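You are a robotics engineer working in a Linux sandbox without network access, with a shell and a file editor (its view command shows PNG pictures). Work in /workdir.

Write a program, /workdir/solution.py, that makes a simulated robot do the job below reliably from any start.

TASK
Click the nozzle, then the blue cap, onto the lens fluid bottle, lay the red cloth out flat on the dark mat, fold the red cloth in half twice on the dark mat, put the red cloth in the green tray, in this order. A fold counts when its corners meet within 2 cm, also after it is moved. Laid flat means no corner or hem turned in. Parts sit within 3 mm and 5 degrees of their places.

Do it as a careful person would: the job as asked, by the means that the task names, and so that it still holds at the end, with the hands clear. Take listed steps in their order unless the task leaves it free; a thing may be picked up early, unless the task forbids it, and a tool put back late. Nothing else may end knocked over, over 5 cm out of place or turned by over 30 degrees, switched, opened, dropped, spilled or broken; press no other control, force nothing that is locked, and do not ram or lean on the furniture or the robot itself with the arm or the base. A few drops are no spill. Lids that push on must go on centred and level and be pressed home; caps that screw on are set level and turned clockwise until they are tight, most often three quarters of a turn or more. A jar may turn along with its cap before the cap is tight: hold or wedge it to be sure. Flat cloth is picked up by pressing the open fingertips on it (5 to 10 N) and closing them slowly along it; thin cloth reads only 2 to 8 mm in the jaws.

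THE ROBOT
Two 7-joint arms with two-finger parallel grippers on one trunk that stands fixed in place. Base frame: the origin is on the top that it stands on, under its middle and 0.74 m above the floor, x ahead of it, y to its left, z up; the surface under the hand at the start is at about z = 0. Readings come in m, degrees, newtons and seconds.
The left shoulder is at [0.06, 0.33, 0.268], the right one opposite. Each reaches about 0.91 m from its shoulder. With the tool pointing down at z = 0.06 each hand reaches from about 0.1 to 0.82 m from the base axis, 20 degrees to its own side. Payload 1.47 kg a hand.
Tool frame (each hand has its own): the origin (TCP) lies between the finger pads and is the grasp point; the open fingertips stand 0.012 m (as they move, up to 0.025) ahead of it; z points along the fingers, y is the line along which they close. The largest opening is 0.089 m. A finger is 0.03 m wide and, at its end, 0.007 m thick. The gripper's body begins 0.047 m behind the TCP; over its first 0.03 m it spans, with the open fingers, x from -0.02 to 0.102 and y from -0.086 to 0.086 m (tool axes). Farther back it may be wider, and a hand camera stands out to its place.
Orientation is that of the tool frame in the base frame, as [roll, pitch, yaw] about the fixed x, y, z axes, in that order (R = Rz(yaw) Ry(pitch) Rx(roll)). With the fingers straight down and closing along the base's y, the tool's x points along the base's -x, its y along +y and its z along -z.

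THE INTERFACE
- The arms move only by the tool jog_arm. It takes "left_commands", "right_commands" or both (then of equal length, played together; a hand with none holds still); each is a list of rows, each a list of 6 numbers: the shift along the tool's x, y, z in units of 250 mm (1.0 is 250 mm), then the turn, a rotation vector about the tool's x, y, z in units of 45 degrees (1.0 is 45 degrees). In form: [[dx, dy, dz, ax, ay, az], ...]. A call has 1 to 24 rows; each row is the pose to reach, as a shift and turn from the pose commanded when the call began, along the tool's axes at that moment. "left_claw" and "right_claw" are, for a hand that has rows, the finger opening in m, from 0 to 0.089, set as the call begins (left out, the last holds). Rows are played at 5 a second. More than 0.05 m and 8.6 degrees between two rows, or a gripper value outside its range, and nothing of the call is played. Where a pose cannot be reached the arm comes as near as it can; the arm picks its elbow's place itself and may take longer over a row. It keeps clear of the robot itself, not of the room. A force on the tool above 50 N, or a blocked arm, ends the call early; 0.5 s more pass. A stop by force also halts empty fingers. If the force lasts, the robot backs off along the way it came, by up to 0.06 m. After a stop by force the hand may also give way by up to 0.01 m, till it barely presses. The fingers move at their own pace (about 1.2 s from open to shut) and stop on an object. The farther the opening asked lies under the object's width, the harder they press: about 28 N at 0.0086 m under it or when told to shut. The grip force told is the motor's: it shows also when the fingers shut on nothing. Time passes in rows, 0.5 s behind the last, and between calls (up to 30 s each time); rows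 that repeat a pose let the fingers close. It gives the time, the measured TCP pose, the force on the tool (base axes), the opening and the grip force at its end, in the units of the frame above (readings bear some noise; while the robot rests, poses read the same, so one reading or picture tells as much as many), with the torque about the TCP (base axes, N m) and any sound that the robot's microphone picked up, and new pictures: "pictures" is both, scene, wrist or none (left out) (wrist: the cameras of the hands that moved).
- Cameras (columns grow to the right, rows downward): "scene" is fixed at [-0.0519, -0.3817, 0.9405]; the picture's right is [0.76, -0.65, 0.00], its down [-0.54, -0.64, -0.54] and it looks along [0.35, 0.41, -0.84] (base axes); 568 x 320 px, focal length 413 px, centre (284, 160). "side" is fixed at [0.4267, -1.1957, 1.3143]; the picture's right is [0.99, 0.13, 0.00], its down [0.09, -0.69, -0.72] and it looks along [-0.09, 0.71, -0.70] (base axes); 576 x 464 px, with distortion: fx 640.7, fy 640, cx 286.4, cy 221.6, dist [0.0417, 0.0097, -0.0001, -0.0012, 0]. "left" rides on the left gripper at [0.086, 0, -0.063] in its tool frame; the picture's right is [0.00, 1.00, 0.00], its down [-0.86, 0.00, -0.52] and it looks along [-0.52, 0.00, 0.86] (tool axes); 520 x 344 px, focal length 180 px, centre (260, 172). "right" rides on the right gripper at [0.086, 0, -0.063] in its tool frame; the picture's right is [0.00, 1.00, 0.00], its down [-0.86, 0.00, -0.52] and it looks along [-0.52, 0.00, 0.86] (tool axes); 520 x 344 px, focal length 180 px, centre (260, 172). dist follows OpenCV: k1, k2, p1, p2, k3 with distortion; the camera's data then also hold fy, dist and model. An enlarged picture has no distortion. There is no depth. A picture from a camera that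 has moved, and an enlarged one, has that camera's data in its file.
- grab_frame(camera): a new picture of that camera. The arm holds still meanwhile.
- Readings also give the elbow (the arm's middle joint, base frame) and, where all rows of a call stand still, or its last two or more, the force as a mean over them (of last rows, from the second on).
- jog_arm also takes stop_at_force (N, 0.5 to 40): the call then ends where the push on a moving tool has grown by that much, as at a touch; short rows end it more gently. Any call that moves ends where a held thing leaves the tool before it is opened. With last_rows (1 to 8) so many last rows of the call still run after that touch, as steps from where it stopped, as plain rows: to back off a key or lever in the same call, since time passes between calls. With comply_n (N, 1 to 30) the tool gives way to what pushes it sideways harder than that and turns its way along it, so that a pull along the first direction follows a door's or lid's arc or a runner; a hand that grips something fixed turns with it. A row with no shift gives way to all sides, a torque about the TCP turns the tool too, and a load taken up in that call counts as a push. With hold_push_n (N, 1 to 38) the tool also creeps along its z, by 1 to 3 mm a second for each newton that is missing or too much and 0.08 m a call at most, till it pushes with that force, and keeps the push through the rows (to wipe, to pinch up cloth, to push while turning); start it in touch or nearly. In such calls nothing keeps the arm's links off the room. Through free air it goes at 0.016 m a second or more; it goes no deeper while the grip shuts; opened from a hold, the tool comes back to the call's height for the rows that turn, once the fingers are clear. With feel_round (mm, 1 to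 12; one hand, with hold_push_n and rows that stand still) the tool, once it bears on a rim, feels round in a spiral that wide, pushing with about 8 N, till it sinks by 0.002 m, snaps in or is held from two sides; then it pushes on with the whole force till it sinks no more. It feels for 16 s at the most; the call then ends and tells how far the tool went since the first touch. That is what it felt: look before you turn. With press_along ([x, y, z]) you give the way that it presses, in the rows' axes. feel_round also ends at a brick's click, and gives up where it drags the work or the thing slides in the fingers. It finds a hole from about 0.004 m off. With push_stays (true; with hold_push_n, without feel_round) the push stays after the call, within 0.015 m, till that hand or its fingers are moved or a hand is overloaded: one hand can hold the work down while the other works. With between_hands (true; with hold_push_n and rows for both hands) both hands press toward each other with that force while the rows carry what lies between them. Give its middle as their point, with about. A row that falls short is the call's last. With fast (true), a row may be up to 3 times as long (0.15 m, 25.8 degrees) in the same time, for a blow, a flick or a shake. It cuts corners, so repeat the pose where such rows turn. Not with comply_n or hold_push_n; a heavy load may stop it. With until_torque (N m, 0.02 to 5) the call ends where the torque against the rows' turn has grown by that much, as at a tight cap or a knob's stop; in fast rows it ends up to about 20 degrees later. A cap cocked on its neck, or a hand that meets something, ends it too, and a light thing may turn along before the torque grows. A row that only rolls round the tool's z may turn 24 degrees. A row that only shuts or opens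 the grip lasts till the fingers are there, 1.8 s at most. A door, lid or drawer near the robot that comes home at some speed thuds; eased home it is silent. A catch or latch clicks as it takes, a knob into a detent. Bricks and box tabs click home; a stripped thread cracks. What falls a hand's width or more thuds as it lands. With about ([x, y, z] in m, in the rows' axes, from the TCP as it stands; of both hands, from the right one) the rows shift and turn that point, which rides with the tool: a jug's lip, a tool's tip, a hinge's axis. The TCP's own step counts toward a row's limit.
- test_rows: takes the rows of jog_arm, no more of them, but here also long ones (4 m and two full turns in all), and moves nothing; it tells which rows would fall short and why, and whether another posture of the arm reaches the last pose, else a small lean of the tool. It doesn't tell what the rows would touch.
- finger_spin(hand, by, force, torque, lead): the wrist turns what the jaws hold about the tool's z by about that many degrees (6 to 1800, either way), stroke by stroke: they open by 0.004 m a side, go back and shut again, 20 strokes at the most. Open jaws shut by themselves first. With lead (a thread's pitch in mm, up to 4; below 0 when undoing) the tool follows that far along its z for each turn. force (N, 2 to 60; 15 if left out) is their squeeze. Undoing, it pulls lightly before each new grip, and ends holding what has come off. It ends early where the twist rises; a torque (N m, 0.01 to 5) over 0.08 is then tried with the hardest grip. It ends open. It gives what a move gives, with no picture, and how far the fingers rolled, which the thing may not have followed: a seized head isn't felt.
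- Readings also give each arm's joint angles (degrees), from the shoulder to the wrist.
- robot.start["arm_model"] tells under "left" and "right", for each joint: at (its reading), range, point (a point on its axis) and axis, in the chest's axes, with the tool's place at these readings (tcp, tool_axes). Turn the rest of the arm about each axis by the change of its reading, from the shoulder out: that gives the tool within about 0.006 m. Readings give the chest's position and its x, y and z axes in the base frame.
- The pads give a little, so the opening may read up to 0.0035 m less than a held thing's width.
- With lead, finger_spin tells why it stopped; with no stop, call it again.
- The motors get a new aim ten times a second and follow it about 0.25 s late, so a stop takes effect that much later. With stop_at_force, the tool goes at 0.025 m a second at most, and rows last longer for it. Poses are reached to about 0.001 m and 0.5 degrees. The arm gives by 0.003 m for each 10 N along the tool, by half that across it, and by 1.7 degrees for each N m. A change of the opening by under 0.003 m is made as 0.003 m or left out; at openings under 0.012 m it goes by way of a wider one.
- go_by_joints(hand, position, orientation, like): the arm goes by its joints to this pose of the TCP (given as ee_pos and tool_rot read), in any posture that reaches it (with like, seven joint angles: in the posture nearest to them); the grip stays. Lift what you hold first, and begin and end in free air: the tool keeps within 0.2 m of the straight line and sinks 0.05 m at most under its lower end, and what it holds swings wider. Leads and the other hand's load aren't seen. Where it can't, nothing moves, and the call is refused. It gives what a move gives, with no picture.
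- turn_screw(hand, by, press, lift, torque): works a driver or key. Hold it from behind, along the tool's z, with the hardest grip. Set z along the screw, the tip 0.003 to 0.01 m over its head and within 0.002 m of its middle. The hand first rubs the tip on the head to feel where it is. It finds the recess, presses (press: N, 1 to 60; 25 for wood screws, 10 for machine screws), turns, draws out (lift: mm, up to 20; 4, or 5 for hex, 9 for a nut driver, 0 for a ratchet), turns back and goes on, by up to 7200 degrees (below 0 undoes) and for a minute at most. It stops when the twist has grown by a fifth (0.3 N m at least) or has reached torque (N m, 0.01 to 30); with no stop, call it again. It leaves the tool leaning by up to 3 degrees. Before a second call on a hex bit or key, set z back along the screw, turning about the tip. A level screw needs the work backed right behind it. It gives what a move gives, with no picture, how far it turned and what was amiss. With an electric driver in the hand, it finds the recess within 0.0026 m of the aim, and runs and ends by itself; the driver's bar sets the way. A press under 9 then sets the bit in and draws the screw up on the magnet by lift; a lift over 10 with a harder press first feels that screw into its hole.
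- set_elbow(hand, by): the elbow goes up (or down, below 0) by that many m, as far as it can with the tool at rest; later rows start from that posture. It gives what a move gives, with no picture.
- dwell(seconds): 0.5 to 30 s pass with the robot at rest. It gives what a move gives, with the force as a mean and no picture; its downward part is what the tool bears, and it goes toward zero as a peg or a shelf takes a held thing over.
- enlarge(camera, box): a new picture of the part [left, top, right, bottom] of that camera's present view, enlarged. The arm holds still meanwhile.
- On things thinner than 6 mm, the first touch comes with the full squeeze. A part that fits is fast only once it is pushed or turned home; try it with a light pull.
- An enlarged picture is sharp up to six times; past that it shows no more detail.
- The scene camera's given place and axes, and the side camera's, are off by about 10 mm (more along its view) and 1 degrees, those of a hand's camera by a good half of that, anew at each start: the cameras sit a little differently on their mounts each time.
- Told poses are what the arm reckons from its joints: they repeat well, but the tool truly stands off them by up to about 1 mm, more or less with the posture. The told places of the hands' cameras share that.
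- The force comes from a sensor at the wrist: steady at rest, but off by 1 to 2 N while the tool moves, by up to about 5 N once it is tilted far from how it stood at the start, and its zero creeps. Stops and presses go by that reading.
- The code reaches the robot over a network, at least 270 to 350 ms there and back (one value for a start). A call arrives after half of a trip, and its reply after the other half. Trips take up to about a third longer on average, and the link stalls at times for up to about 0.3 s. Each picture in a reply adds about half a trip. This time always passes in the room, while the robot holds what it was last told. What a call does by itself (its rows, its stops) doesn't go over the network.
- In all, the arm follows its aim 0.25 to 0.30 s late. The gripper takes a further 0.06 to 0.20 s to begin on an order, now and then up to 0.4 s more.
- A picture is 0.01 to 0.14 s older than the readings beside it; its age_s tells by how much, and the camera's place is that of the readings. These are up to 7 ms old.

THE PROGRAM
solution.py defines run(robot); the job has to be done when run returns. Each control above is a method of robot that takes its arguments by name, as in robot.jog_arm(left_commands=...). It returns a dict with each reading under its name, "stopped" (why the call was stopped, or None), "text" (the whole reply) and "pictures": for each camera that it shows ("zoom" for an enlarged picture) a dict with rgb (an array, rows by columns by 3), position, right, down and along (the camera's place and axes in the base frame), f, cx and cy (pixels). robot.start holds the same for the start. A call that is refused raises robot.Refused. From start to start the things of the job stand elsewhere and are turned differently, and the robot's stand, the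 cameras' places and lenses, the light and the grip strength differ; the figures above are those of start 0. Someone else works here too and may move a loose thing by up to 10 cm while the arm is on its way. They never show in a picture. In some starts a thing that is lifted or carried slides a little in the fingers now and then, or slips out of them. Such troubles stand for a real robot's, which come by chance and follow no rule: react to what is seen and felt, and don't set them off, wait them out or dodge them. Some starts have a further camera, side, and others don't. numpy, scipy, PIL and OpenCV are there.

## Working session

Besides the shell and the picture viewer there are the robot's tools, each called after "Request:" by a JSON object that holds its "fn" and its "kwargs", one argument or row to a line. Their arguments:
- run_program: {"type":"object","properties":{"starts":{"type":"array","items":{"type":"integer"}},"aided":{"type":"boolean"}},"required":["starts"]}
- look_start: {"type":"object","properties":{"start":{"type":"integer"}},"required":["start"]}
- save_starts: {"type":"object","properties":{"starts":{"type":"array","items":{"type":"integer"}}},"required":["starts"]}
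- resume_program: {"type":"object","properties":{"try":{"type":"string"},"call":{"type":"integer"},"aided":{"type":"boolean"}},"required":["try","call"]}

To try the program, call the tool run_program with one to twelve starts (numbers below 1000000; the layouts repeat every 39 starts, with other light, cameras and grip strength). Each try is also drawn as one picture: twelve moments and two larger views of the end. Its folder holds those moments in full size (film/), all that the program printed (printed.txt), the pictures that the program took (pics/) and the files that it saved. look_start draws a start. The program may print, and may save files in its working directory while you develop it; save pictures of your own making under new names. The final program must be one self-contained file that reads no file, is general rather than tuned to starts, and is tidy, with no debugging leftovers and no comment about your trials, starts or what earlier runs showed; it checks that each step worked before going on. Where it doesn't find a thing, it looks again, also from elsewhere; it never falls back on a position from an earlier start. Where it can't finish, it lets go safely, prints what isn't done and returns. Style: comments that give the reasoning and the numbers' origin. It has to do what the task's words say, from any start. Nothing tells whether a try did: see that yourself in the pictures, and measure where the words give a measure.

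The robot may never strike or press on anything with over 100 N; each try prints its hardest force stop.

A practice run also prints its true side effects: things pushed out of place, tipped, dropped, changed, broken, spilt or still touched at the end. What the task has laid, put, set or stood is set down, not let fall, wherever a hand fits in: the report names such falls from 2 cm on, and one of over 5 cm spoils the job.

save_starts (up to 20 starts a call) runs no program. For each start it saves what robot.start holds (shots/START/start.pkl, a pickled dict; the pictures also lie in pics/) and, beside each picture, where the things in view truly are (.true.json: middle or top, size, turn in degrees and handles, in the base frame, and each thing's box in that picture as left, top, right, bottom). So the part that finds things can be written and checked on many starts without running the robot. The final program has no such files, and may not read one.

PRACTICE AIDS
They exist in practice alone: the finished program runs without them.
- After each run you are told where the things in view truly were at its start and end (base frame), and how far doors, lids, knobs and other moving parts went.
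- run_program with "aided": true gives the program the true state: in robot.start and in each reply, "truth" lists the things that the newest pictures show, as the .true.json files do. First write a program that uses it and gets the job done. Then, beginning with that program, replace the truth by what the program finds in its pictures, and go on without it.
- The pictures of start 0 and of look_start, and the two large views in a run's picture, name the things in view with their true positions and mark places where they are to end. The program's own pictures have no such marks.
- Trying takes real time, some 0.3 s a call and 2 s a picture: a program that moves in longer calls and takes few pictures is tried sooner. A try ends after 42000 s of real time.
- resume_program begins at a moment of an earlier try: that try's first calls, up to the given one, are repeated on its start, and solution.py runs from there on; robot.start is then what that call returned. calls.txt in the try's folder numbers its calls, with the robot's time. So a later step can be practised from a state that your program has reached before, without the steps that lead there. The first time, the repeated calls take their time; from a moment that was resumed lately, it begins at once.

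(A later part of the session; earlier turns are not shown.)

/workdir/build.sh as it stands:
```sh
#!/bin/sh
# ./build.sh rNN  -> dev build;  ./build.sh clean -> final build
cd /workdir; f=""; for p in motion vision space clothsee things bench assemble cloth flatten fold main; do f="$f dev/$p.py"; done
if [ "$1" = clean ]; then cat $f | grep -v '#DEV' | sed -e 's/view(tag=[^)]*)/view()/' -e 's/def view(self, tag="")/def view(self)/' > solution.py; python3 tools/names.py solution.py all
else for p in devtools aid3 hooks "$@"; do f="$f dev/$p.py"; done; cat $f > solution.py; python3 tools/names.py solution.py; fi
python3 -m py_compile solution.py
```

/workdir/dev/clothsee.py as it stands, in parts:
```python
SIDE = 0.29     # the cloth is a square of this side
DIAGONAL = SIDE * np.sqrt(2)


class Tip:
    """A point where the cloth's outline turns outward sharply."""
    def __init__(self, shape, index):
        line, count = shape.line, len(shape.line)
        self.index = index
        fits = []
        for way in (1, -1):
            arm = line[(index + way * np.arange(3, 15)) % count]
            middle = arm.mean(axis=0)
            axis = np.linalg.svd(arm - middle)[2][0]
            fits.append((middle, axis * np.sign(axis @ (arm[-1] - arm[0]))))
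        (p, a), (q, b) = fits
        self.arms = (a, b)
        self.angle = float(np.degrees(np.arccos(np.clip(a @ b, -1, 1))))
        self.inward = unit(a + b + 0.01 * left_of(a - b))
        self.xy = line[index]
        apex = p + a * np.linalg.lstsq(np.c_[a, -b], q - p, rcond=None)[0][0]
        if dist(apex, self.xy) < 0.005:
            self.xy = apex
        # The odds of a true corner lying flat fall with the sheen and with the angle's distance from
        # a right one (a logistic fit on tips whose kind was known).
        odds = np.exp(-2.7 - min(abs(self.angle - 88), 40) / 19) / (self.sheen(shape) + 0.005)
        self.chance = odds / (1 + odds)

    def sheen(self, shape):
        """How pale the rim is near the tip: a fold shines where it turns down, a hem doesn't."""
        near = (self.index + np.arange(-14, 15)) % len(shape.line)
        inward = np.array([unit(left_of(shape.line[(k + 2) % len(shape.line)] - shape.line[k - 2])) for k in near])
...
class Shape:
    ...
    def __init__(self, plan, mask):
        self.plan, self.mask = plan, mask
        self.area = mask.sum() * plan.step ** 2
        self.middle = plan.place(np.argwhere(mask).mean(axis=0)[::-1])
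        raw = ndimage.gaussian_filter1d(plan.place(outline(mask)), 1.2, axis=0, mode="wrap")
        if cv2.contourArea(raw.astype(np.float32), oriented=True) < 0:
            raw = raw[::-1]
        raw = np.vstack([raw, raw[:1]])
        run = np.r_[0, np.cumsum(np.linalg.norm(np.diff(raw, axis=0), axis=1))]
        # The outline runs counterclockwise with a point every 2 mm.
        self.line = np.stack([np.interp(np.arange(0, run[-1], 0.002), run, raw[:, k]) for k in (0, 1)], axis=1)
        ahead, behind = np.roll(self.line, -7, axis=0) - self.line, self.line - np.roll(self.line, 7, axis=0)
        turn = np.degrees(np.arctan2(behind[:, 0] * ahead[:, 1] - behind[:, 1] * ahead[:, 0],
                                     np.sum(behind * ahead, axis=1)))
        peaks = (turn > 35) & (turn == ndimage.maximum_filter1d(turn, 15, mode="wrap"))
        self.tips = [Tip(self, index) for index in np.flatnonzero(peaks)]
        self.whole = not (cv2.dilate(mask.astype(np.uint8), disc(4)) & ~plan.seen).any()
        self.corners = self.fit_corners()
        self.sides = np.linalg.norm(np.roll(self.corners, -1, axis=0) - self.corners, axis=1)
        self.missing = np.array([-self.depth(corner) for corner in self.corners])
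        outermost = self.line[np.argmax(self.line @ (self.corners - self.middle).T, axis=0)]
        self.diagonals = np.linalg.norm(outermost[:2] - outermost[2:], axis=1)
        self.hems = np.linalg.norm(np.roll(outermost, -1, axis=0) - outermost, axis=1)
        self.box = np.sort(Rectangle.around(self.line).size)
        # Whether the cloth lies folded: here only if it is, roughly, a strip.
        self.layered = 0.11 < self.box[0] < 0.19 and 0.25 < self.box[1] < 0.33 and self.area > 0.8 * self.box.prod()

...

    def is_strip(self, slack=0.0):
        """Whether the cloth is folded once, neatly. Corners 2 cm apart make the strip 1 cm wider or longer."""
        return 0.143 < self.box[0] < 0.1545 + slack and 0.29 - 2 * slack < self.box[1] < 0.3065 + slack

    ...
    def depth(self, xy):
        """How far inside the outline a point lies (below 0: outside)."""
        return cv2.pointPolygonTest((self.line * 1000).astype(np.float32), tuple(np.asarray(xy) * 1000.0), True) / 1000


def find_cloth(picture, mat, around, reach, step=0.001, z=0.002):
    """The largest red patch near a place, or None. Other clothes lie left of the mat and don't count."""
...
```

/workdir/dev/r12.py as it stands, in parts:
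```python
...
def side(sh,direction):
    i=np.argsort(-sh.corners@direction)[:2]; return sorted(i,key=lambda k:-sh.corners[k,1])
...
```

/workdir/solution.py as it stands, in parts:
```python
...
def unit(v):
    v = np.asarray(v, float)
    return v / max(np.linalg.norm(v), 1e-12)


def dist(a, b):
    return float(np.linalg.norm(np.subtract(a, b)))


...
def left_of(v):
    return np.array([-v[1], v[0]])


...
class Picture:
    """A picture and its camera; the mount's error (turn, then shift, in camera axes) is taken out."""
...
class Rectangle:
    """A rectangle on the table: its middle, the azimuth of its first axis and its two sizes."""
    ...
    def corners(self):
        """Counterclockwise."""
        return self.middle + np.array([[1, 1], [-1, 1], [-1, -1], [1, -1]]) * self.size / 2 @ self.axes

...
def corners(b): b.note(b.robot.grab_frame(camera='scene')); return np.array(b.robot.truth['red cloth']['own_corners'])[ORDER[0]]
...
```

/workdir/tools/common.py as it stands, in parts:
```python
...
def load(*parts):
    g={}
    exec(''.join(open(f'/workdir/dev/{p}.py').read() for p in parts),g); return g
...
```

View /workdir/views/a4.png

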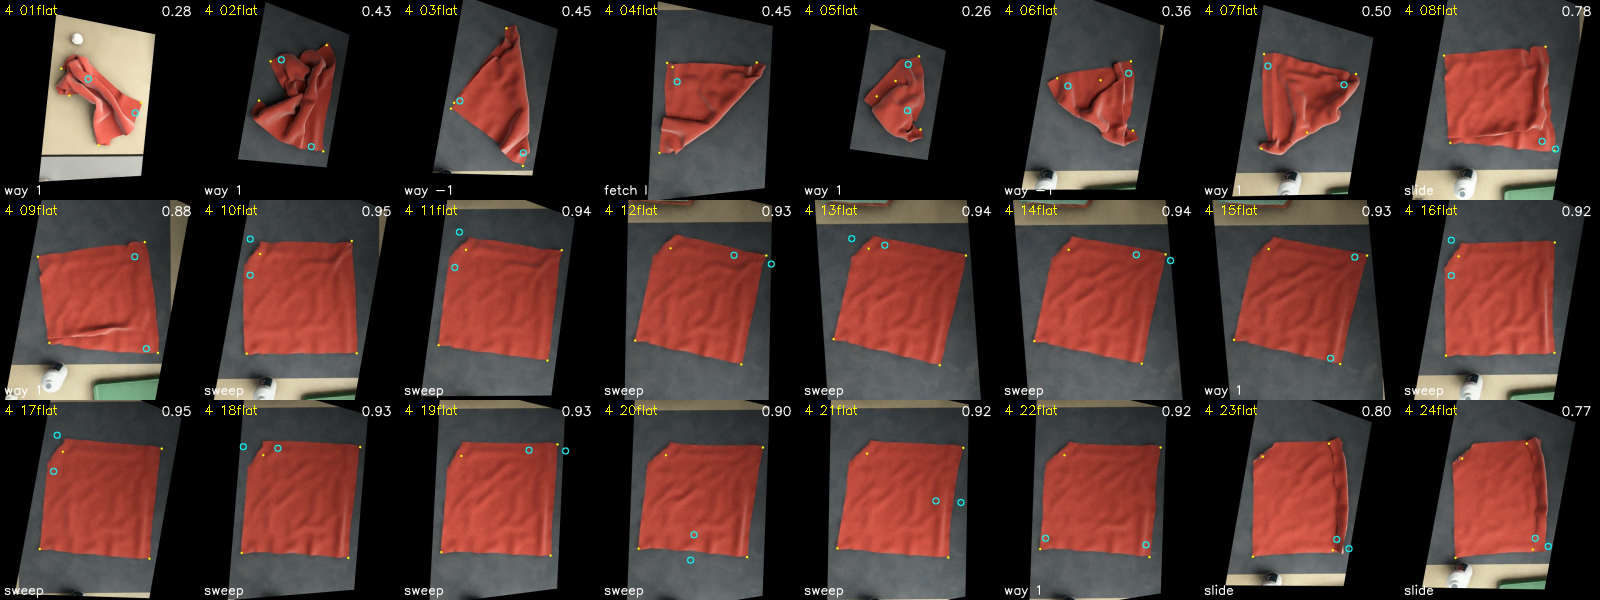

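View /workdir/views/a13.png

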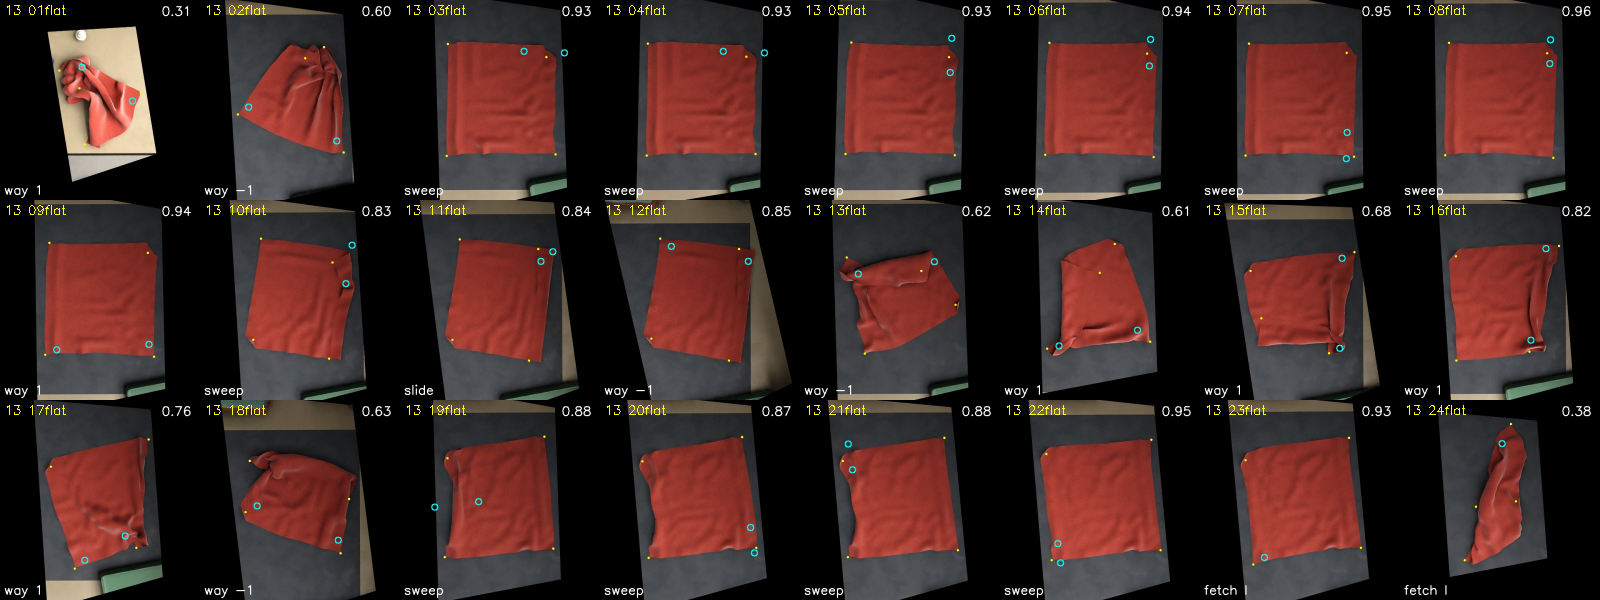

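```bash
cd /workdir && cat > tools/nips.py <<'E'
import glob,re,sys,cv2,numpy as np
rows=[]
for d in sorted(glob.glob('/workdir/runs/059*')):
    L=open(d+'/log.txt').read().split('\n'); k=0
    for i,l in enumerate(L):
        if l.startswith('STAGE strip'):
            looks=[(j,x) for j,x in enumerate(L[i:],i) if x.startswith('LOOK') and 'flat' in x][:2]
            if len(looks)<2: continue
            P=[x for x in L[looks[0][0]:looks[1][0]] if x.startswith('PINCH')]
            ns=[int(x.split()[1]) for _,x in looks]
            ims=[cv2.resize(cv2.imread(d+'/v_%02dflat.jpg'%n),(200,200),interpolation=cv2.INTER_AREA) for n in ns]
            w=re.findall(r"', ([0-9.]+),",P[0]) if P else ''
            cv2.putText(ims[0],d.split('start')[1]+' '+' '.join(w),(4,14),0,0.45,(0,255,255),1); rows.append(np.hstack(ims))
            print(d[-8:],P)
while len(rows)%4: rows.append(rows[0]*0)
cv2.imwrite('/workdir/views/s.png',np.vstack([np.hstack(rows[i:i+4]) for i in range(0,len(rows),4)]))
E
python3 tools/nips.py
```

```text
9_start0 ["PINCH [('left', 0.0022, 28.3), ('right', 0.0036, 28.1)]"]
_start11 ["PINCH [('left', 0.0019, 28.2), ('right', 0.0016, 28.0)]"]
_start14 ["PINCH [('left', 0.0048, 4.9), ('right', 0.0032, 27.9)]"]
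_start16 ["PINCH [('left', 0.004, 28.0), ('right', 0.0019, 27.2)]"]
_start17 ["PINCH [('left', 0.002, 27.7), ('right', 0.0033, 27.8)]"]
_start20 ["PINCH [('left', 0.0019, 27.4), ('right', 0.0024, 27.8)]"]
9_start5 ["PINCH [('left', 0.0032, 27.4), ('right', 0.0023, 27.8)]"]
9_start8 ["PINCH [('left', 0.0024, 27.9), ('right', 0.002, 27.7)]"]
9_start8 ["PINCH [('left', 0.0024, 28.3), ('right', 0.0036, 28.4)]"]
9_start9 ["PINCH [('left', 0.0032, 28.2), ('right', 0.0035, 28.3)]"]
```

View /workdir/views/s.png

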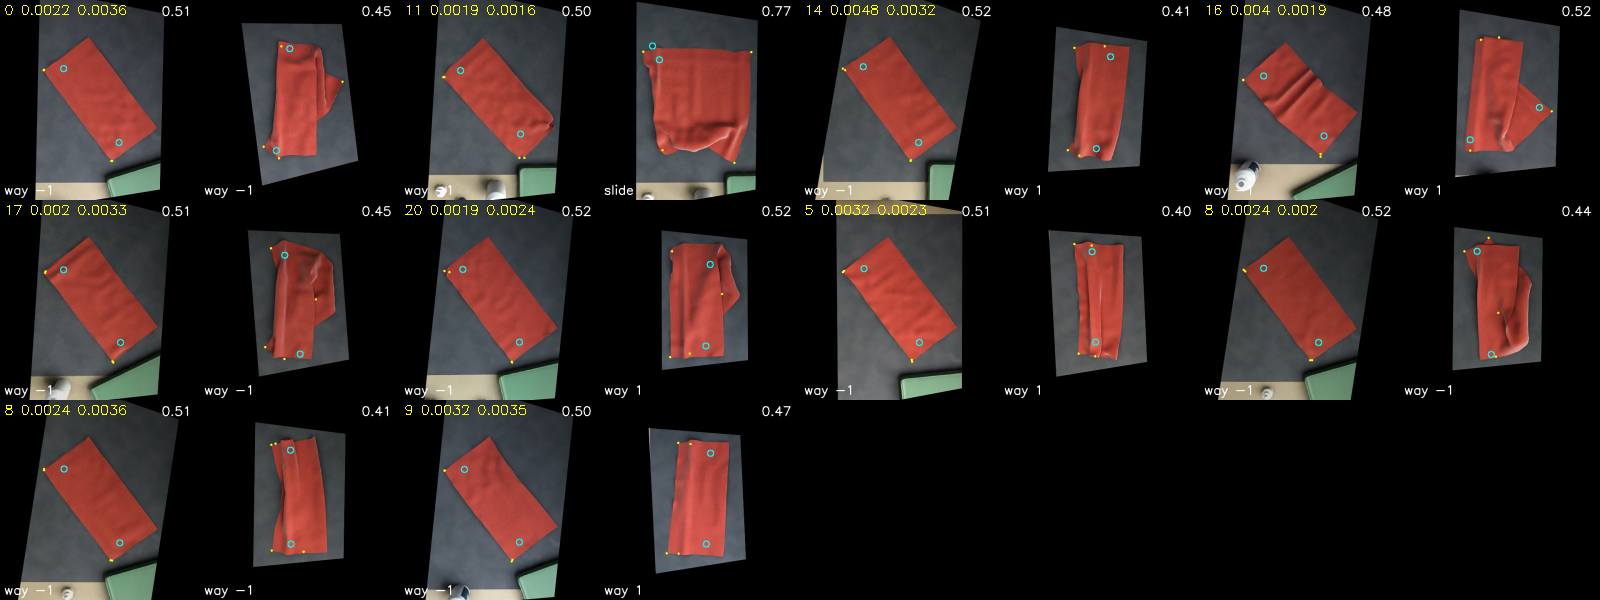

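```bash
cd /workdir && sed -n 1,50p dev/r21.py | cut -c1-260; grep -h '^TRY\|^WID\|^TRIAL' runs/049*/log.txt | cut -c1-150 | head -50
```

```text
def lanes(fo,sh,front):
    s=fo.closed_side(sh,front); f=lambda side,sh_:round(1000*np.ptp(sh.span(*sh.lane(side%4,sh_))))
    LOG('LANES along',[f(s,x) for x in (.04,.25,.5,.75,.96)],'across(from open)',[f(s+1,x) for x in (.94,.75,.5,.25,.08)],'area %.3f'%(sh.area/SIDE**2))
def trial(b,fo,closed,share,kind,order1):
    sh=fo.view(tag='trial')
    if np.sort(sh.sides)[1]>0.175 or np.sort(sh.sides)[2]<0.24: return None
    hem,edge=fo.strip_line(sh,closed,share); across=unit(edge-hem); R=['right']
    inset={'edge':-0.009,'deep':0.037}.get(kind,0.013)
    pose=max((astride('right',hem+across*inset,azimuth(across)+t) for t in (180,0)),key=lambda p:min(fo.grip_room({'right':p}),0.005)); own={'right':pose}
    if fo.grip_room(own)<0: return 'x'
    ORDER[:]=order1; sort_corners(fo,sh,{'right':pose,'left':pose.but(xy=pose.xy+across*0.11)})
    fo.hover(own); fo.set_on(own,RIDGE); b.stay(R,3,hold_push_n=8)
    stop={'off24':.024,'off16':.016,'soft':.026,'step':.022,'hard':.022}.get(kind,.0055)
    fo.draw_in(own,8,2 if stop>.01 else 3,RIDGE,stop)
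    if kind in('off24','off16','step','hard'):
        b.stay(R,6,hold_push_n=1); b.shift(R,up=0.0015,rest=1)
    if kind=='soft':
        b.stay(R,6,hold_push_n=1.5); b.stay(R,2,hold_push_n=1.5,claw=0.0)
    elif kind in('step','hard'):
        b.stay(R,3,claw=.012 if kind=='step' else .009); F=6 if kind=='step' else 20
        b.stay(R,5,hold_push_n=F); b.stay(R,2,hold_push_n=F,claw=0.0)
    else: b.stay(R,claw=0.0)
    b.move({'right':pose.but(z=0.045)},speed=0.06,rest=1); w=b.opening('right')
    LOG('TRIAL',kind,share,w,b.reading['right_grasp_force']); peek(fo,'%s%d'%(kind,1e4*w))
    fo.unpinch(R,over=0.006,opening=0.045); return '%s:%d'%(kind,1e4*w)
KINDS=['off24','off16','soft','step','hard','edge','deep']
def cycle(b,fl,fo,out,mode):
    n0=COUNT[0]; sh=fl.lay_flat(); LOG('STAGE flat',COUNT[0]-n0); out.append('flat%d'%(COUNT[0]-n0))
    closed=fo.fold_once(sh)
    if closed is None: LOG('STAGE fold1 none'); out.append('none1'); return
    order1=list(ORDER)
    if mode=='trials':
        kinds=list(V.rng.permutation(KINDS))*2
        for share,kind in zip((.5,.7,.3,.85,.15)*2,kinds):
            if b.reading['time']>UNTIL: break
            r=trial(b,fo,closed,share,kind,order1)
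            if r is None: break
            out.append(r)
        return True
    for k in range(2):
        ORDER[:]=order1
        sh=fo.view(tag='strip'); LOG('STAGE fold1'); front=None; lanes(fo,sh,closed)
        if not (0.115<sh.sides.min() and np.sort(sh.sides)[1]<0.17 and np.sort(sh.sides)[2]>0.26): out.append('badstrip'); return
        front=fo.fold_again(sh,closed)
        if front is not None: break
        LOG('STAGE fold2 none'); out.append('none2')
    if front is None: return True
    out.append('%s/%s'%(V.now['gather'],V.now['overlap']))
    def look(tag,code):
        sh=fo.view(tag=tag); LOG('STAGE',tag,'spread %.0f'%(1000*spread_of(sh.C))); out.append(code+'%.0f'%(1000*spread_of(sh.C))); lanes(fo,sh,front); return sh
TRIAL soft 0.5 0.002 28.0
TRIAL edge 0.7 0.0024 28.4
TRIAL deep 0.3 0.0036 9.8
TRIAL step 0.85 0.002 27.5
TRIAL off24 0.15 0.002 27.7
TRIAL off16 0.5 0.0109 27.3
TRIAL hard 0.7 0.0112 28.1
TRIAL soft 0.3 0.0036 28.1
TRIAL edge 0.85 0.0015 25.7
TRIAL off24 0.5 0.0024 3.1
TRIAL step 0.7 0.0029 6.3
TRIAL off16 0.3 0.0043 7.3
TRIAL deep 0.85 0.0024 27.5
TRIAL hard 0.15 0.0096 23.5
TRIAL edge 0.5 0.0084 13.5
TRIAL deep 0.5 0.0019 27.6
TRIAL step 0.7 0.0024 11.5
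TRIAL edge 0.3 0.0024 27.6
TRIAL soft 0.85 0.0031 8.6
TRIAL hard 0.15 0.0029 5.4
TRIAL off16 0.5 0.0034 27.9
TRIAL deep 0.7 0.0019 27.4
TRIAL off24 0.3 0.003 27.5
TRIAL hard 0.85 0.0019 28.2
TRIAL soft 0.15 0.0034 27.8
TRIAL edge 0.5 0.0011 27.7
TRIAL edge 0.5 0.0016 28.0
TRIAL hard 0.7 0.0021 27.7
TRIAL step 0.3 0.0036 28.2
TRIAL soft 0.85 0.0029 6.2
TRIAL deep 0.15 0.0047 4.5
TRIAL off24 0.5 0.0023 2.6
TRIAL off16 0.7 0.0029 13.7
```

```bash
cd /workdir && cp dev/flatten.py dev/flatten_v9.py && cp dev/fold.py dev/fold_v12.py && cp dev/cloth.py dev/cloth_v7.py && cp dev/clothsee.py dev/clothsee_v2.py && cp dev/main.py dev/main_v2.py
python3 - <<'E'
import re
p='/workdir/dev/clothsee.py'; s=open(p).read()
s=s.replace('''        self.chance = odds / (1 + odds)

''','''        self.chance = odds / (1 + odds)
        self.square = 72 < self.angle < 108 and self.chance > 0.3
        self.turned_in = 0.0    # how much of each hem is folded away, if this is a dog-eared corner

''')
s=s.replace('''        self.missing = np.array([-self.depth(corner) for corner in self.corners])
''','''        self.missing = np.array([-self.depth(corner) for corner in self.corners])
        self.ears = np.array([-self.depth(self.apex(k)) for k in range(4)])
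''')
s=s.replace('''    def is_strip(self''','''    def apex(self, k):
        """Where the two hems next to a corner would meet. Hems that curve put the fitted corner elsewhere."""
        corner, ends = self.corners[k], []
        for other in (self.corners[k - 1], self.corners[(k + 1) % 4]):
            way = unit(other - corner)
            run, aside = (self.line - corner) @ way, (self.line - corner) @ left_of(way)
            near = (run > 0.03) & (run < 0.075) & (np.abs(aside) < 0.015)
            if near.sum() < 10:
                return corner
            ends.append(left_of(way) * np.polyfit(run[near], aside[near], 1)[1])
        return corner + sum(ends)

    def corner_tip(self, k):
        """A corner of the open cloth as a tip; one that is turned in is put where it should be."""
        tip = Tip(self, np.argmin(np.linalg.norm(self.line - self.corners[k], axis=1)))
        if not tip.square or self.ears[k] > EAR:
            tip.xy, tip.angle, tip.square = self.apex(k), 90.0, True
            tip.arms = tuple(unit(self.corners[(k + step) % 4] - self.corners[k]) for step in (1, -1))
            tip.chance, tip.turned_in = min(tip.chance, 0.3), max(self.ears[k], 0) * np.sqrt(2)
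        tip.k = "c%d" % k  #DEV
        return tip

    def is_strip(self''')
s=s.replace('''DIAGONAL = SIDE * np.sqrt(2)
''','''DIAGONAL = SIDE * np.sqrt(2)
EAR = 0.0065    # the smallest dog-ear cuts 10 mm off its corner; a whole corner shows as 0 to 3 mm short
''')
open(p,'w').write(s)
E
./build.sh r22
cat > tools/ears.py <<'E'
import sys,glob,pickle,json,os
os.chdir('/tmp'); g={}; exec(open('/workdir/solution.py').read(),g); globals().update(g)
R=[]
for f in sorted(sum((glob.glob('/workdir/runs/%s*/data.pkl'%r) for r in sys.argv[1:]),[])):
    for d in pickle.load(open(f,'rb')):
        if d.get('tag')!='flat' or d['truth']['lies_open']<0.88: continue
        sh=find_cloth(Picture(d['pic'],d['mount']),Rectangle(d['mid'],0,(.45,.5)),d['mid'],0.26); C=np.array(d['truth']['own_corners'])
        for k in range(4):
            q=C[np.argmin(np.linalg.norm(C[:,:2]-sh.corners[k],axis=1))]
            R.append((f.split('/')[-2],d['n'],1000*sh.ears[k],1000*sh.missing[k],1000*sh.depth(q[:2]),1000*dist(q[:2],sh.apex(k)),1000*q[2]))
A=np.array([r[2:] for r in R])
for lo,hi in ((-9,2),(2,3),(3,4),(4,5),(5,6),(6,7),(7,8),(8,10),(10,13),(13,17),(17,60)):
    m=(A[:,0]>=lo)&(A[:,0]<hi)
    if m.any(): print(lo,hi,'n',m.sum(),'depth of true corner pct',np.percentile(A[m,2],(10,50,90,100)).round(1),'dist to apex',np.percentile(A[m,3],(10,50,90,100)).round(),'z',np.percentile(A[m,4],(50,90)).round())
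print([(r[0][-7:],r[1],round(r[2],1),round(r[4]),round(r[6])) for r in R if r[2]<6.5 and r[4]>5])
print([(r[0][-7:],r[1],round(r[2],1),round(r[4]),round(r[6])) for r in R if r[2]>6.5 and r[4]<3])
E
python3 tools/ears.py 059 051
```

```text
-9 2 n 286 depth of true corner pct [-3.1 -0.1  4.1 45.4] dist to apex [ 1.  4. 14. 51.] z [1. 9.]
2 3 n 80 depth of true corner pct [-3.1 -1.   1.1 38.7] dist to apex [  1.   3.   6. 118.] z [1. 3.]
3 4 n 112 depth of true corner pct [-3.4 -1.6  1.1 18. ] dist to apex [ 2.  4.  7. 28.] z [1. 5.]
4 5 n 121 depth of true corner pct [-2.9 -1.2  1.2 17.3] dist to apex [ 2.  4.  7. 30.] z [1. 4.]
5 6 n 94 depth of true corner pct [-3.4 -0.9  1.4 17. ] dist to apex [ 4.  5.  8. 31.] z [1. 4.]
6 7 n 66 depth of true corner pct [-3.4 -1.   1.1 17.3] dist to apex [ 4.  6. 10. 33.] z [1. 5.]
7 8 n 39 depth of true corner pct [-3.2 -1.7  1.8 13.1] dist to apex [ 5.  8. 15. 21.] z [1. 5.]
8 10 n 50 depth of true corner pct [-3.  -1.6  8.5 22.6] dist to apex [ 6.  8. 19. 40.] z [ 1. 19.]
10 13 n 26 depth of true corner pct [-2.6 -0.7 18.  21.9] dist to apex [ 9. 11. 34. 48.] z [1. 7.]
13 17 n 18 depth of true corner pct [-2.6  0.9  7.3 29. ] dist to apex [12. 18. 31. 46.] z [2. 8.]
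17 60 n 31 depth of true corner pct [-2.5 13.8 19.6 38.4] dist to apex [17. 37. 50. 98.] z [ 1. 10.]
[('_start3', 4, np.float64(-7.5), 19, 1), ('_start3', 5, np.float64(2.2), 20, 1), ('start11', 20, np.float64(-10.9), 41, 1), ('start11', 21, np.float64(-10.2), 43, 2), ('start11', 22, np.float64(-8.8), 42, 1), ('start11', 23, np.float64(-7.9), 41, 1), ('start11', 24, np.float64(-7.0), 41, 1), ('start11', 25, np.float64(-3.2), 42, 1), ('start12', 12, np.float64(5.9), 17, 1), ('start12', 13, np.float64(4.3), 17, 1), ('start16', 26, np.float64(3.8), 5, 14), ('start17', 17, np.float64(-18.4), 37, 1), ('start17', 18, np.float64(-13.3), 39, 2), ('start17', 19, np.float64(-14.5), 38, 1), ('start17', 20, np.float64(-0.1), 5, 8), ('start17', 21, np.float64(2.4), 39, 3), ('start17', 22, np.float64(-7.0), 45, 1), ('start17', 23, np.float64(-10.2), 45, 1), ('start17', 24, np.float64(-11.3), 44, 1), ('start17', 25, np.float64(-11.0), 45, 1), ('start17', 26, np.float64(-10.4), 45, 1), ('start17', 27, np.float64(-20.0), 44, 3), ('_start4', 10, np.float64(5.0), 16, 1), ('_start4', 11, np.float64(3.9), 18, 1), ('_start4', 12, np.float64(-3.9), 19, 1), ('_start4', 13, np.float64(-1.0), 17, 1), ('_start4', 14, np.float64(-1.3), 17, 1), ('_start4', 15, np.float64(-0.7), 16, 1), ('_start4', 16, np.float64(1.0), 14, 1), ('_start4', 17, np.float64(0.4), 16, 1), ('_start4', 18, np.float64(-10.1), 17, 1), ('_start4', 19, np.float64(0.7), 16, 1), ('_start4', 20, np.float64(-0.2), 16, 1), ('_start4', 21, np.float64(-1.3), 16, 1), ('_start4', 22, np.float64(-5.6), 16, 1), ('_start5', 15, np.float64(5.8), 11, 19), ('_start5', 16, np.float64(-0.3), 5, 18), ('_start5', 18, np.float64(-0.0), 6, 18), ('_start5', 19, np.float64(4.1), 5, 19), ('_start5', 20, np.float64(6.4), 7, 19), ('_start5', 21, np.float64(5.7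), 6, 19), ('_start8', 11, np.float64(-1.8), 5, 1), ('_start8', 12, np.float64(-2.0), 6, 1), ('_start9', 13, np.float64(3.3), 7, 1), ('_start9', 14, np.float64(4.4), 5, 1), ('_start9', 29, np.float64(1.2), 41, 1)]
[('_start1', 4, np.float64(14.6), -2, 1), ('_start1', 5, np.float64(11.8), -3, 1), ('_start1', 6, np.float64(9.0), -3, 1), ('start10', 15, np.float64(9.2), -2, 1), ('start10', 15, np.float64(8.0), 2, 1), ('start10', 16, np.float64(10.9), -1, 1), ('start10', 17, np.float64(10.7), -1, 1), ('start10', 18, np.float64(7.5), -2, 1), ('start10', 20, np.float64(6.9), -1, 3), ('start15', 3, np.float64(8.1), -2, 1), ('start15', 3, np.float64(6.8), 0, 1), ('start15', 4, np.float64(8.8), -2, 1), ('start15', 5, np.float64(7.1), -2, 1), ('start15', 5, np.float64(6.7), 0, 1), ('start15', 15, np.float64(10.2), 2, 29), ('start15', 16, np.float64(6.7), 1, 4), ('start18', 3, np.float64(8.8), 0, 1), ('start18', 4, np.float64(6.5), 0, 1), ('start19', 13, np.float64(7.3), -2, 5), ('start19', 14, np.float64(9.1), -3, 2), ('_start2', 3, np.float64(8.5), -2, 1), ('_start2', 4, np.float64(7.6), -4, 1), ('start26', 5, np.float64(19.0), -3, 1), ('start26', 6, np.float64(8.9), -3, 1), ('start26', 7, np.float64(6.6), 0, 4), ('start26', 15, np.float64(8.0), -2, 1), ('start26', 16, np.float64(6.9), -2, 1), ('_start3', 4, np.float64(8.8), -4, 2), ('_start3', 5, np.float64(11.4), -3, 2), ('_start3', 13, np.float64(6.9), -5, 1), ('_start3', 20, np.float64(7.0), -3, 1), ('_start4', 11, np.float64(7.2), -3, 1), ('_start4', 12, np.float64(7.3), -2, 1), ('_start4', 13, np.float64(7.1), -2, 1), ('_start4', 16, np.float64(7.4), 0, 4), ('_start4', 16, np.float64(7.7), -1, 1), ('_start4', 17, np.float64(45.2), -2, 1), ('_start4', 17, np.float64(7.8), 1, 1), ('_start4', 18, np.float64(29.3), -2, 1), ('_start4',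 19, np.float64(17.1), -2, 1), ('_start4', 19, np.float64(7.3), 0, 1), ('_start4', 20, np.float64(17.4), -1, 1), ('_start4', 22, np.float64(6.8), -1, 1), ('_start4', 22, np.float64(9.5), -2, 1), ('_start4', 23, np.float64(8.3), -2, 1), ('_start4', 24, np.float64(9.1), -1, 1), ('_start4', 25, np.float64(9.0), -2, 1), ('_start4', 26, np.float64(10.5), 0, 1), ('_start4', 27, np.float64(10.8), -1, 1), ('_start6', 4, np.float64(12.1), 1, 1), ('_start6', 5, np.float64(9.8), 1, 1), ('_start6', 6, np.float64(8.0), -1, 1), ('_start7', 4, np.float64(7.9), -2, 1), ('_start7', 5, np.float64(8.1), -2, 1), ('_start9', 3, np.float64(7.8), -3, 1), ('_start9', 4, np.float64(6.7), -3, 1), ('_start9', 4, np.float64(6.8), -2, 1), ('_start9', 7, np.float64(9.9), -3, 1), ('_start9', 21, np.float64(9.3), -2, 1), ('_start9', 21, np.float64(9.8), -4, 1), ('_start9', 22, np.float64(11.7), -2, 1), ('_start9', 22, np.float64(6.8), -2, 6), ('_start9', 23, np.float64(11.5), -3, 1), ('_start9', 23, np.float64(7.6), -2, 5), ('_start9', 24, np.float64(12.7), -1, 1), ('_start9', 25, np.float64(13.9), -3, 1), ('_start9', 25, np.float64(7.3), -2, 1), ('_start9', 26, np.float64(19.5), -3, 1), ('_start9', 27, np.float64(18.4), -2, 1), ('_start9', 27, np.float64(7.4), -4, 1), ('_start9', 28, np.float64(18.2), -3, 1), ('_start0', 3, np.float64(6.9), -3, 1), ('_start0', 4, np.float64(14.7), -3, 1), ('_start0', 5, np.float64(9.0), 0, 2), ('_start0', 6, np.float64(7.0), -4, 1), ('_start0', 6, np.float64(10.8), -1, 1), ('_start0', 12, np.float64(6.9), -1, 1), ('start11', 4, np.float64(7.1), -2, 1), ('start11', 4, np.float64(6.9), 1, 1), ('start11', 5, np.float64(9.4), -2, 1), ('start11', 6, np.float64(9.3), -1, 1), ('start11', 11, np.float64(9.2), -2, 1), ('start11', 12, np.float64(10.1), -1, 1), ('start11', 20, np.float64(6.5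), -1, 5), ('start11', 20, np.float64(15.0), 2, 3), ('start11', 21, np.float64(15.2), 2, 3), ('start11', 22, np.float64(15.9), 0, 3), ('start11', 23, np.float64(16.2), 1, 3), ('start11', 24, np.float64(16.0), 2, 3), ('start11', 25, np.float64(7.4), 0, 2), ('start12', 12, np.float64(6.6), 0, 2), ('start12', 25, np.float64(8.1), -4, 1), ('start13', 5, np.float64(6.9), -1, 1), ('start13', 19, np.float64(7.0), -4, 1), ('start13', 19, np.float64(29.6), -1, 1), ('start13', 19, np.float64(7.9), 0, 6), ('start13', 21, np.float64(9.5), -2, 1), ('start14', 24, np.float64(10.1), -3, 1), ('start14', 25, np.float64(9.7), -3, 1), ('start14', 26, np.float64(8.5), -2, 2), ('start16', 5, np.float64(7.2), 1, 1), ('start16', 6, np.float64(7.9), 1, 1), ('start16', 15, np.float64(9.0), -3, 1), ('start16', 15, np.float64(13.7), -2, 1), ('start16', 16, np.float64(16.2), -2, 1), ('start16', 16, np.float64(12.6), -1, 1), ('start16', 17, np.float64(6.8), -3, 1), ('start16', 24, np.float64(7.1), -2, 1), ('start16', 26, np.float64(7.4), -3, 1), ('start17', 17, np.float64(7.0), 0, 1), ('start17', 19, np.float64(8.4), 1, 1), ('start17', 22, np.float64(9.7), 3, 7), ('_start4', 9, np.float64(11.1), -2, 1), ('_start4', 9, np.float64(57.8), 2, 10), ('_start4', 9, np.float64(8.2), -2, 2), ('_start4', 13, np.float64(7.0), -1, 2), ('_start4', 14, np.float64(7.6), -2, 1), ('_start4', 14, np.float64(7.4), 0, 2), ('_start4', 15, np.float64(7.3), 0, 2), ('_start4', 20, np.float64(7.1), -2, 1), ('_start5', 15, np.float64(13.1), -1, 4), ('_start5', 16, np.float64(8.3), 0, 4), ('_start5', 17, np.float64(7.0), 0, 5), ('_start5', 18, np.float64(6.8), 0, 5), ('_start5', 19, np.float64(7.4), 1, 5), ('_start5', 20, np.float64(6.7), 1, 5), ('_start8', 3, np.float64(6.6), -1, 2), ('_start8', 11, np.float64(13.6), -2, 1),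 ('_start8', 12, np.float64(14.9), -3, 1), ('_start8', 28, np.float64(8.6), -2, 1), ('_start9', 3, np.float64(8.6), -3, 1), ('_start9', 12, np.float64(7.6), 2, 1), ('_start9', 12, np.float64(8.9), -2, 1), ('_start9', 18, np.float64(8.6), 3, 1), ('_start9', 24, np.float64(10.4), -1, 3), ('_start9', 25, np.float64(10.3), 0, 5), ('_start9', 26, np.float64(8.2), -1, 4), ('_start9', 29, np.float64(7.1), -1, 1), ('_start9', 30, np.float64(7.4), -3, 1)]
```

```bash
cd /workdir && cat > tools/ears.py <<'E'
import sys,glob,pickle,json,os
os.chdir('/tmp'); g={}; exec(open('/workdir/solution.py').read(),g); globals().update(g)
if not os.path.exists('/tmp/open.pkl'):
    S=[]
    for f in sorted(sum((glob.glob('/workdir/runs/%s*/data.pkl'%r) for r in sys.argv[1:]),[])):
        for d in pickle.load(open(f,'rb')):
            if d.get('tag')!='flat' or d['truth']['lies_open']<0.85: continue
            sh=find_cloth(Picture(d['pic'],d['mount']),Rectangle(d['mid'],0,(.45,.5)),d['mid'],0.26)
            S.append((f.split('/')[-2],d['n'],sh.line,sh.corners,sh.missing,np.array(d['truth']['own_corners'])))
    pickle.dump(S,open('/tmp/open.pkl','wb'))
S=pickle.load(open('/tmp/open.pkl','rb'))
for L in (9,12):
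    R=[]
    for run,n,line,corners,missing,C in S:
        a,b=np.roll(line,-L,axis=0)-line,np.roll(line,L,axis=0)-line
        ang=np.degrees(np.arctan2(a[:,0]*b[:,1]-a[:,1]*b[:,0],np.sum(a*b,axis=1)))%360
        for k in range(4):
            q=C[np.argmin(np.linalg.norm(C[:,:2]-corners[k],axis=1))]; d=np.linalg.norm(line-corners[k],axis=1); near=np.flatnonzero(d<d.min()+0.03); i=near[np.argmin(ang[near])]
            R.append((run,n,ang[i],1000*missing[k],cv2.pointPolygonTest((line*1000).astype(np.float32),tuple(q[:2]*1000),True),1000*dist(q[:2],line[i]),1000*q[2]))
    A=np.array([r[2:] for r in R]); bad=(A[:,2]>4.5)
    print('L',L)
    for lo,hi in ((0,90),(90,95),(95,100),(100,104),(104,108),(108,112),(112,116),(116,120),(120,125),(125,130),(130,200)):
        m=(A[:,0]>=lo)&(A[:,0]<hi); print('  ',lo,hi,'n',m.sum(),'turned in',(m&bad).sum(),'else high',(m&~bad&(A[:,4]>7)).sum(),'far',(m&~bad&(A[:,3]>8)).sum())
print([(r[0][2:3]+r[0][9:],r[1],round(r[2]),round(r[3]),round(r[4]),round(r[6])) for r in R if r[2]<110 and r[4]>4.5])
print([(r[0][2:3]+r[0][9:],r[1],round(r[2]),round(r[3]),round(r[4]),round(r[6])) for r in R if r[2]>108 and r[4]<4.5])
E
python3 tools/ears.py 059 051
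```

```text
L 9
   0 90 n 112 turned in 4 else high 43 far 8
   90 95 n 107 turned in 4 else high 14 far 3
   95 100 n 185 turned in 9 else high 19 far 9
   100 104 n 221 turned in 6 else high 3 far 3
   104 108 n 167 turned in 3 else high 2 far 1
   108 112 n 84 turned in 3 else high 1 far 2
   112 116 n 39 turned in 11 else high 1 far 3
   116 120 n 34 turned in 16 else high 0 far 4
   120 125 n 29 turned in 21 else high 0 far 2
   125 130 n 21 turned in 12 else high 1 far 6
   130 200 n 37 turned in 35 else high 0 far 1
L 12
   0 90 n 138 turned in 3 else high 48 far 10
   90 95 n 142 turned in 9 else high 16 far 5
   95 100 n 211 turned in 6 else high 15 far 10
   100 104 n 229 turned in 9 else high 2 far 0
   104 108 n 121 turned in 4 else high 0 far 1
   108 112 n 55 turned in 4 else high 1 far 4
   112 116 n 28 turned in 4 else high 0 far 5
   116 120 n 26 turned in 13 else high 0 far 4
   120 125 n 32 turned in 26 else high 1 far 3
   125 130 n 25 turned in 18 else high 1 far 7
   130 200 n 29 turned in 28 else high 0 far 1
[('126', 17, 95, 3, 13, 2), ('126', 19, 85, 1, 5, 20), ('13', 4, 90, 7, 19, 1), ('13', 18, 102, 20, 5, 13), ('14', 8, 108, 17, 11, 1), ('16', 4, 108, 7, 8, 20), ('16', 5, 106, 6, 8, 20), ('16', 6, 105, 4, 9, 19), ('19', 13, 101, -1, 10, 4), ('912', 17, 99, 1, 18, 5), ('914', 23, 108, 28, 22, 1), ('914', 24, 103, 23, 22, 1), ('914', 25, 104, 24, 23, 1), ('914', 26, 107, 23, 17, 2), ('916', 17, 103, 16, 9, 28), ('916', 20, 100, 2, 6, 4), ('916', 21, 99, 3, 6, 4), ('916', 25, 99, 9, 5, 14), ('916', 26, 94, 7, 5, 14), ('917', 19, 92, 2, 5, 8), ('917', 20, 89, 1, 5, 8), ('95', 16, 95, 7, 5, 18), ('95', 17, 92, 7, 5, 18), ('95', 18, 96, 7, 6, 18), ('95', 19, 93, 6, 5, 19), ('95', 20, 103, 5, 7, 19), ('95', 21, 102, 5, 6, 19), ('98', 11, 94, -2, 5,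 1), ('98', 12, 96, -2, 6, 1), ('98', 13, 102, 44, 5, 1), ('98', 14, 91, 43, 7, 1), ('99', 15, 101, -2, 5, 1), ('99', 27, 83, 5, 6, 6), ('99', 28, 91, 1, 5, 9)]
[('11', 4, 115, 8, -2, 1), ('11', 5, 116, 8, -3, 1), ('11', 5, 110, 10, -1, 1), ('11', 6, 113, 8, -3, 1), ('110', 15, 117, 10, -2, 1), ('110', 15, 118, 12, -2, 1), ('110', 16, 122, 10, -1, 1), ('110', 16, 116, 12, -2, 1), ('110', 17, 118, 9, -1, 1), ('110', 17, 118, 11, -1, 1), ('110', 18, 110, 6, -2, 1), ('110', 20, 109, 11, -1, 3), ('115', 3, 110, 10, -2, 1), ('115', 4, 113, 9, -2, 1), ('115', 5, 109, 8, -2, 1), ('115', 6, 109, 6, -3, 1), ('115', 7, 108, 4, -3, 1), ('115', 15, 113, 9, -2, 1), ('115', 15, 124, 17, 2, 29), ('115', 16, 111, 9, -2, 1), ('115', 17, 108, 8, -3, 1), ('118', 3, 110, 5, 0, 1), ('118', 4, 110, 6, 0, 1), ('118', 5, 108, 5, -1, 1), ('119', 14, 113, 10, -3, 2), ('126', 5, 112, 5, 1, 1), ('126', 6, 109, 5, 1, 2), ('126', 7, 109, 6, 0, 4), ('126', 16, 109, 4, -2, 1), ('13', 9, 112, 13, -4, 1), ('13', 19, 108, 6, -3, 1), ('13', 20, 110, 8, -3, 1), ('13', 21, 109, 5, -3, 1), ('14', 10, 118, 15, -3, 1), ('14', 11, 109, 12, -3, 1), ('14', 11, 126, 28, 4, 1), ('14', 12, 113, 13, -2, 1), ('14', 12, 110, 24, -1, 1), ('14', 13, 113, 12, -2, 1), ('14', 17, 119, 6, -2, 1), ('14', 20, 117, 8, -4, 1), ('14', 26, 115, 2, -2, 3), ('16', 5, 110, 7, 1, 1), ('17', 3, 109, 5, -3, 1), ('17', 4, 112, 8, -2, 1), ('17', 5, 114, 5, -2, 1), ('19', 3, 111, 9, -4, 1), ('19', 3, 120, -1, -2, 1), ('19', 4, 108, 8, -3, 1), ('19', 4, 120, 1, -3, 1), ('19', 5, 108, 8, -3, 1), ('19', 5, 117, 1, -3, 1), ('19', 6, 116, 0, -3, 1), ('19', 7, 108, 9, -3, 1), ('19', 7, 112, 2, -3, 1), ('19', 13, 109, 7, -3, 1), ('19', 21, 111, 2, -4, 1), ('19', 23, 109, 5, -2, 1), ('19', 23, 109, 1, -2, 5), ('19', 25, 109, 15, -2, 1), ('19', 26,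 108, 13, -1, 1), ('19', 28, 108, 14, -2, 1), ('911', 6, 108, 5, -1, 1), ('911', 11, 109, 7, -2, 1), ('911', 12, 110, 6, -1, 1), ('911', 20, 125, 13, 2, 3), ('911', 21, 128, 12, 2, 3), ('911', 22, 127, 12, 0, 3), ('911', 23, 129, 12, 1, 3), ('911', 24, 129, 12, 2, 3), ('911', 25, 114, 6, 0, 2), ('912', 10, 113, 8, -1, 1), ('912', 11, 112, 5, -1, 1), ('912', 12, 111, 4, -1, 1), ('912', 13, 115, 7, -1, 1), ('912', 17, 109, 6, -2, 1), ('912', 23, 158, 0, -2, 1), ('912', 23, 116, 1, 0, 3), ('913', 3, 110, 9, -4, 1), ('913', 4, 111, 9, -4, 1), ('913', 20, 108, 4, -5, 1), ('914', 3, 112, 10, -2, 1), ('914', 23, 116, 14, -3, 1), ('914', 24, 117, 14, -3, 1), ('914', 25, 118, 12, -3, 1), ('914', 26, 112, 9, -2, 2), ('917', 17, 111, 10, 0, 1), ('917', 19, 110, 8, 1, 1), ('920', 4, 108, 8, -1, 1), ('920', 12, 128, 18, 3, 9), ('94', 9, 115, 9, -2, 1), ('94', 9, 108, 58, 2, 10), ('98', 3, 110, 18, -1, 1), ('98', 15, 127, 23, -1, 1), ('98', 26, 110, 4, -4, 1), ('98', 27, 111, 4, -4, 1), ('99', 3, 109, 6, -3, 1), ('99', 12, 111, 8, 2, 1), ('99', 17, 114, 0, 3, 1), ('99', 18, 113, 3, 3, 1), ('99', 23, 121, 7, -2, 1), ('99', 24, 110, 6, -1, 3)]
```

```bash
cd /workdir && python3 - <<'E'
p='/workdir/dev/clothsee.py'; s=open(p).read()
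a=s.index('    def apex(self, k):'); b=s.index('    def is_strip(self')
s=s[:a]+'''    def corner_angle(self, corner):
        """The sharpest angle that the outline makes near a corner, over 24 mm to either side."""
        ahead, behind = np.roll(self.line, -12, axis=0) - self.line, np.roll(self.line, 12, axis=0) - self.line
        angles = np.degrees(np.arctan2(ahead[:, 0] * behind[:, 1] - ahead[:, 1] * behind[:, 0], np.sum(ahead * behind, axis=1)))
        away = np.linalg.norm(self.line - corner, axis=1)
        return float(np.min(angles[away < away.min() + 0.03] % 360))

    def corner_tip(self, k):
        """A corner of the open cloth as a tip; one that is turned in is put where it should be."""
        tip = Tip(self, np.argmin(np.linalg.norm(self.line - self.corners[k], axis=1)))
        tip.k = "c%d" % k  #DEV
        if not tip.square or self.ears[k]:
            tip.angle, tip.square, tip.chance = 90.0, True, min(tip.chance, 0.3)
            tip.arms = tuple(unit(self.corners[(k + step) % 4] - self.corners[k]) for step in (1, -1))
        if self.ears[k]:
            tip.xy, tip.turned_in = self.corners[k], min(self.missing[k] * np.sqrt(2), 0.045)
        return tip

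'''+s[b:]
s=s.replace('''        self.ears = np.array([-self.depth(self.apex(k)) for k in range(4)])
''','''        # A dog-ear cuts 10 mm or more off its corner and blunts it to about 128 degrees; wavy hems alone stay under 116.
        self.angles = np.array([self.corner_angle(corner) for corner in self.corners])
        self.ears = (self.angles > 116) & (self.missing > 0.008)
''')
s=s.replace('''EAR = 0.0065    # the smallest dog-ear cuts 10 mm off its corner; a whole corner shows as 0 to 3 mm short
''','')
open(p,'w').write(s)
E
sed -n 1,226p dev/vision.py | grep -n "class Rectangle" -A32
```

```text
99:class Rectangle:
100-    """A rectangle on the table: its middle, the azimuth of its first axis and its two sizes."""
101-
102-    def __init__(self, middle, yaw, size):
103-        self.middle, self.yaw, self.size = np.array(middle, float), float(yaw), np.array(size, float)
104-        self.axes = np.array([heading(yaw), heading(yaw + 90)])
105-
106-    @staticmethod
107-    def around(points):
108-        middle, size, yaw = cv2.minAreaRect((np.asarray(points) * 1000).astype(np.float32))
109-        quarter_turns = round(yaw / 90)
110-        return Rectangle(np.array(middle) / 1000, yaw - 90 * quarter_turns,
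111-                         np.roll(size, quarter_turns) / 1000)
112-
113-    def corners(self):
114-        """Counterclockwise."""
115-        return self.middle + np.array([[1, 1], [-1, 1], [-1, -1], [1, -1]]) * self.size / 2 @ self.axes
116-
117-    def outside(self, xy):
118-        """How far a point lies outside (below 0: inside)."""
119-        over = np.abs((np.asarray(xy) - self.middle) @ self.axes.T) - self.size / 2
120-        return np.linalg.norm(np.maximum(over, 0), axis=-1) + np.minimum(over.max(axis=-1), 0)
121-
122-
123-def warmth(rgb):
124-    """Red against blue, free of brightness: about 0.1 on the wooden table, below 0 on the mat."""
125-    return (rgb[..., 0] - rgb[..., 2]) / (rgb.sum(axis=-1) + 10)
126-
127-
128-def greenness(rgb):
129-    return (rgb[..., 1] - np.maximum(rgb[..., 0], rgb[..., 2])) / (rgb.sum(axis=-1) + 10)
130-
131-
```

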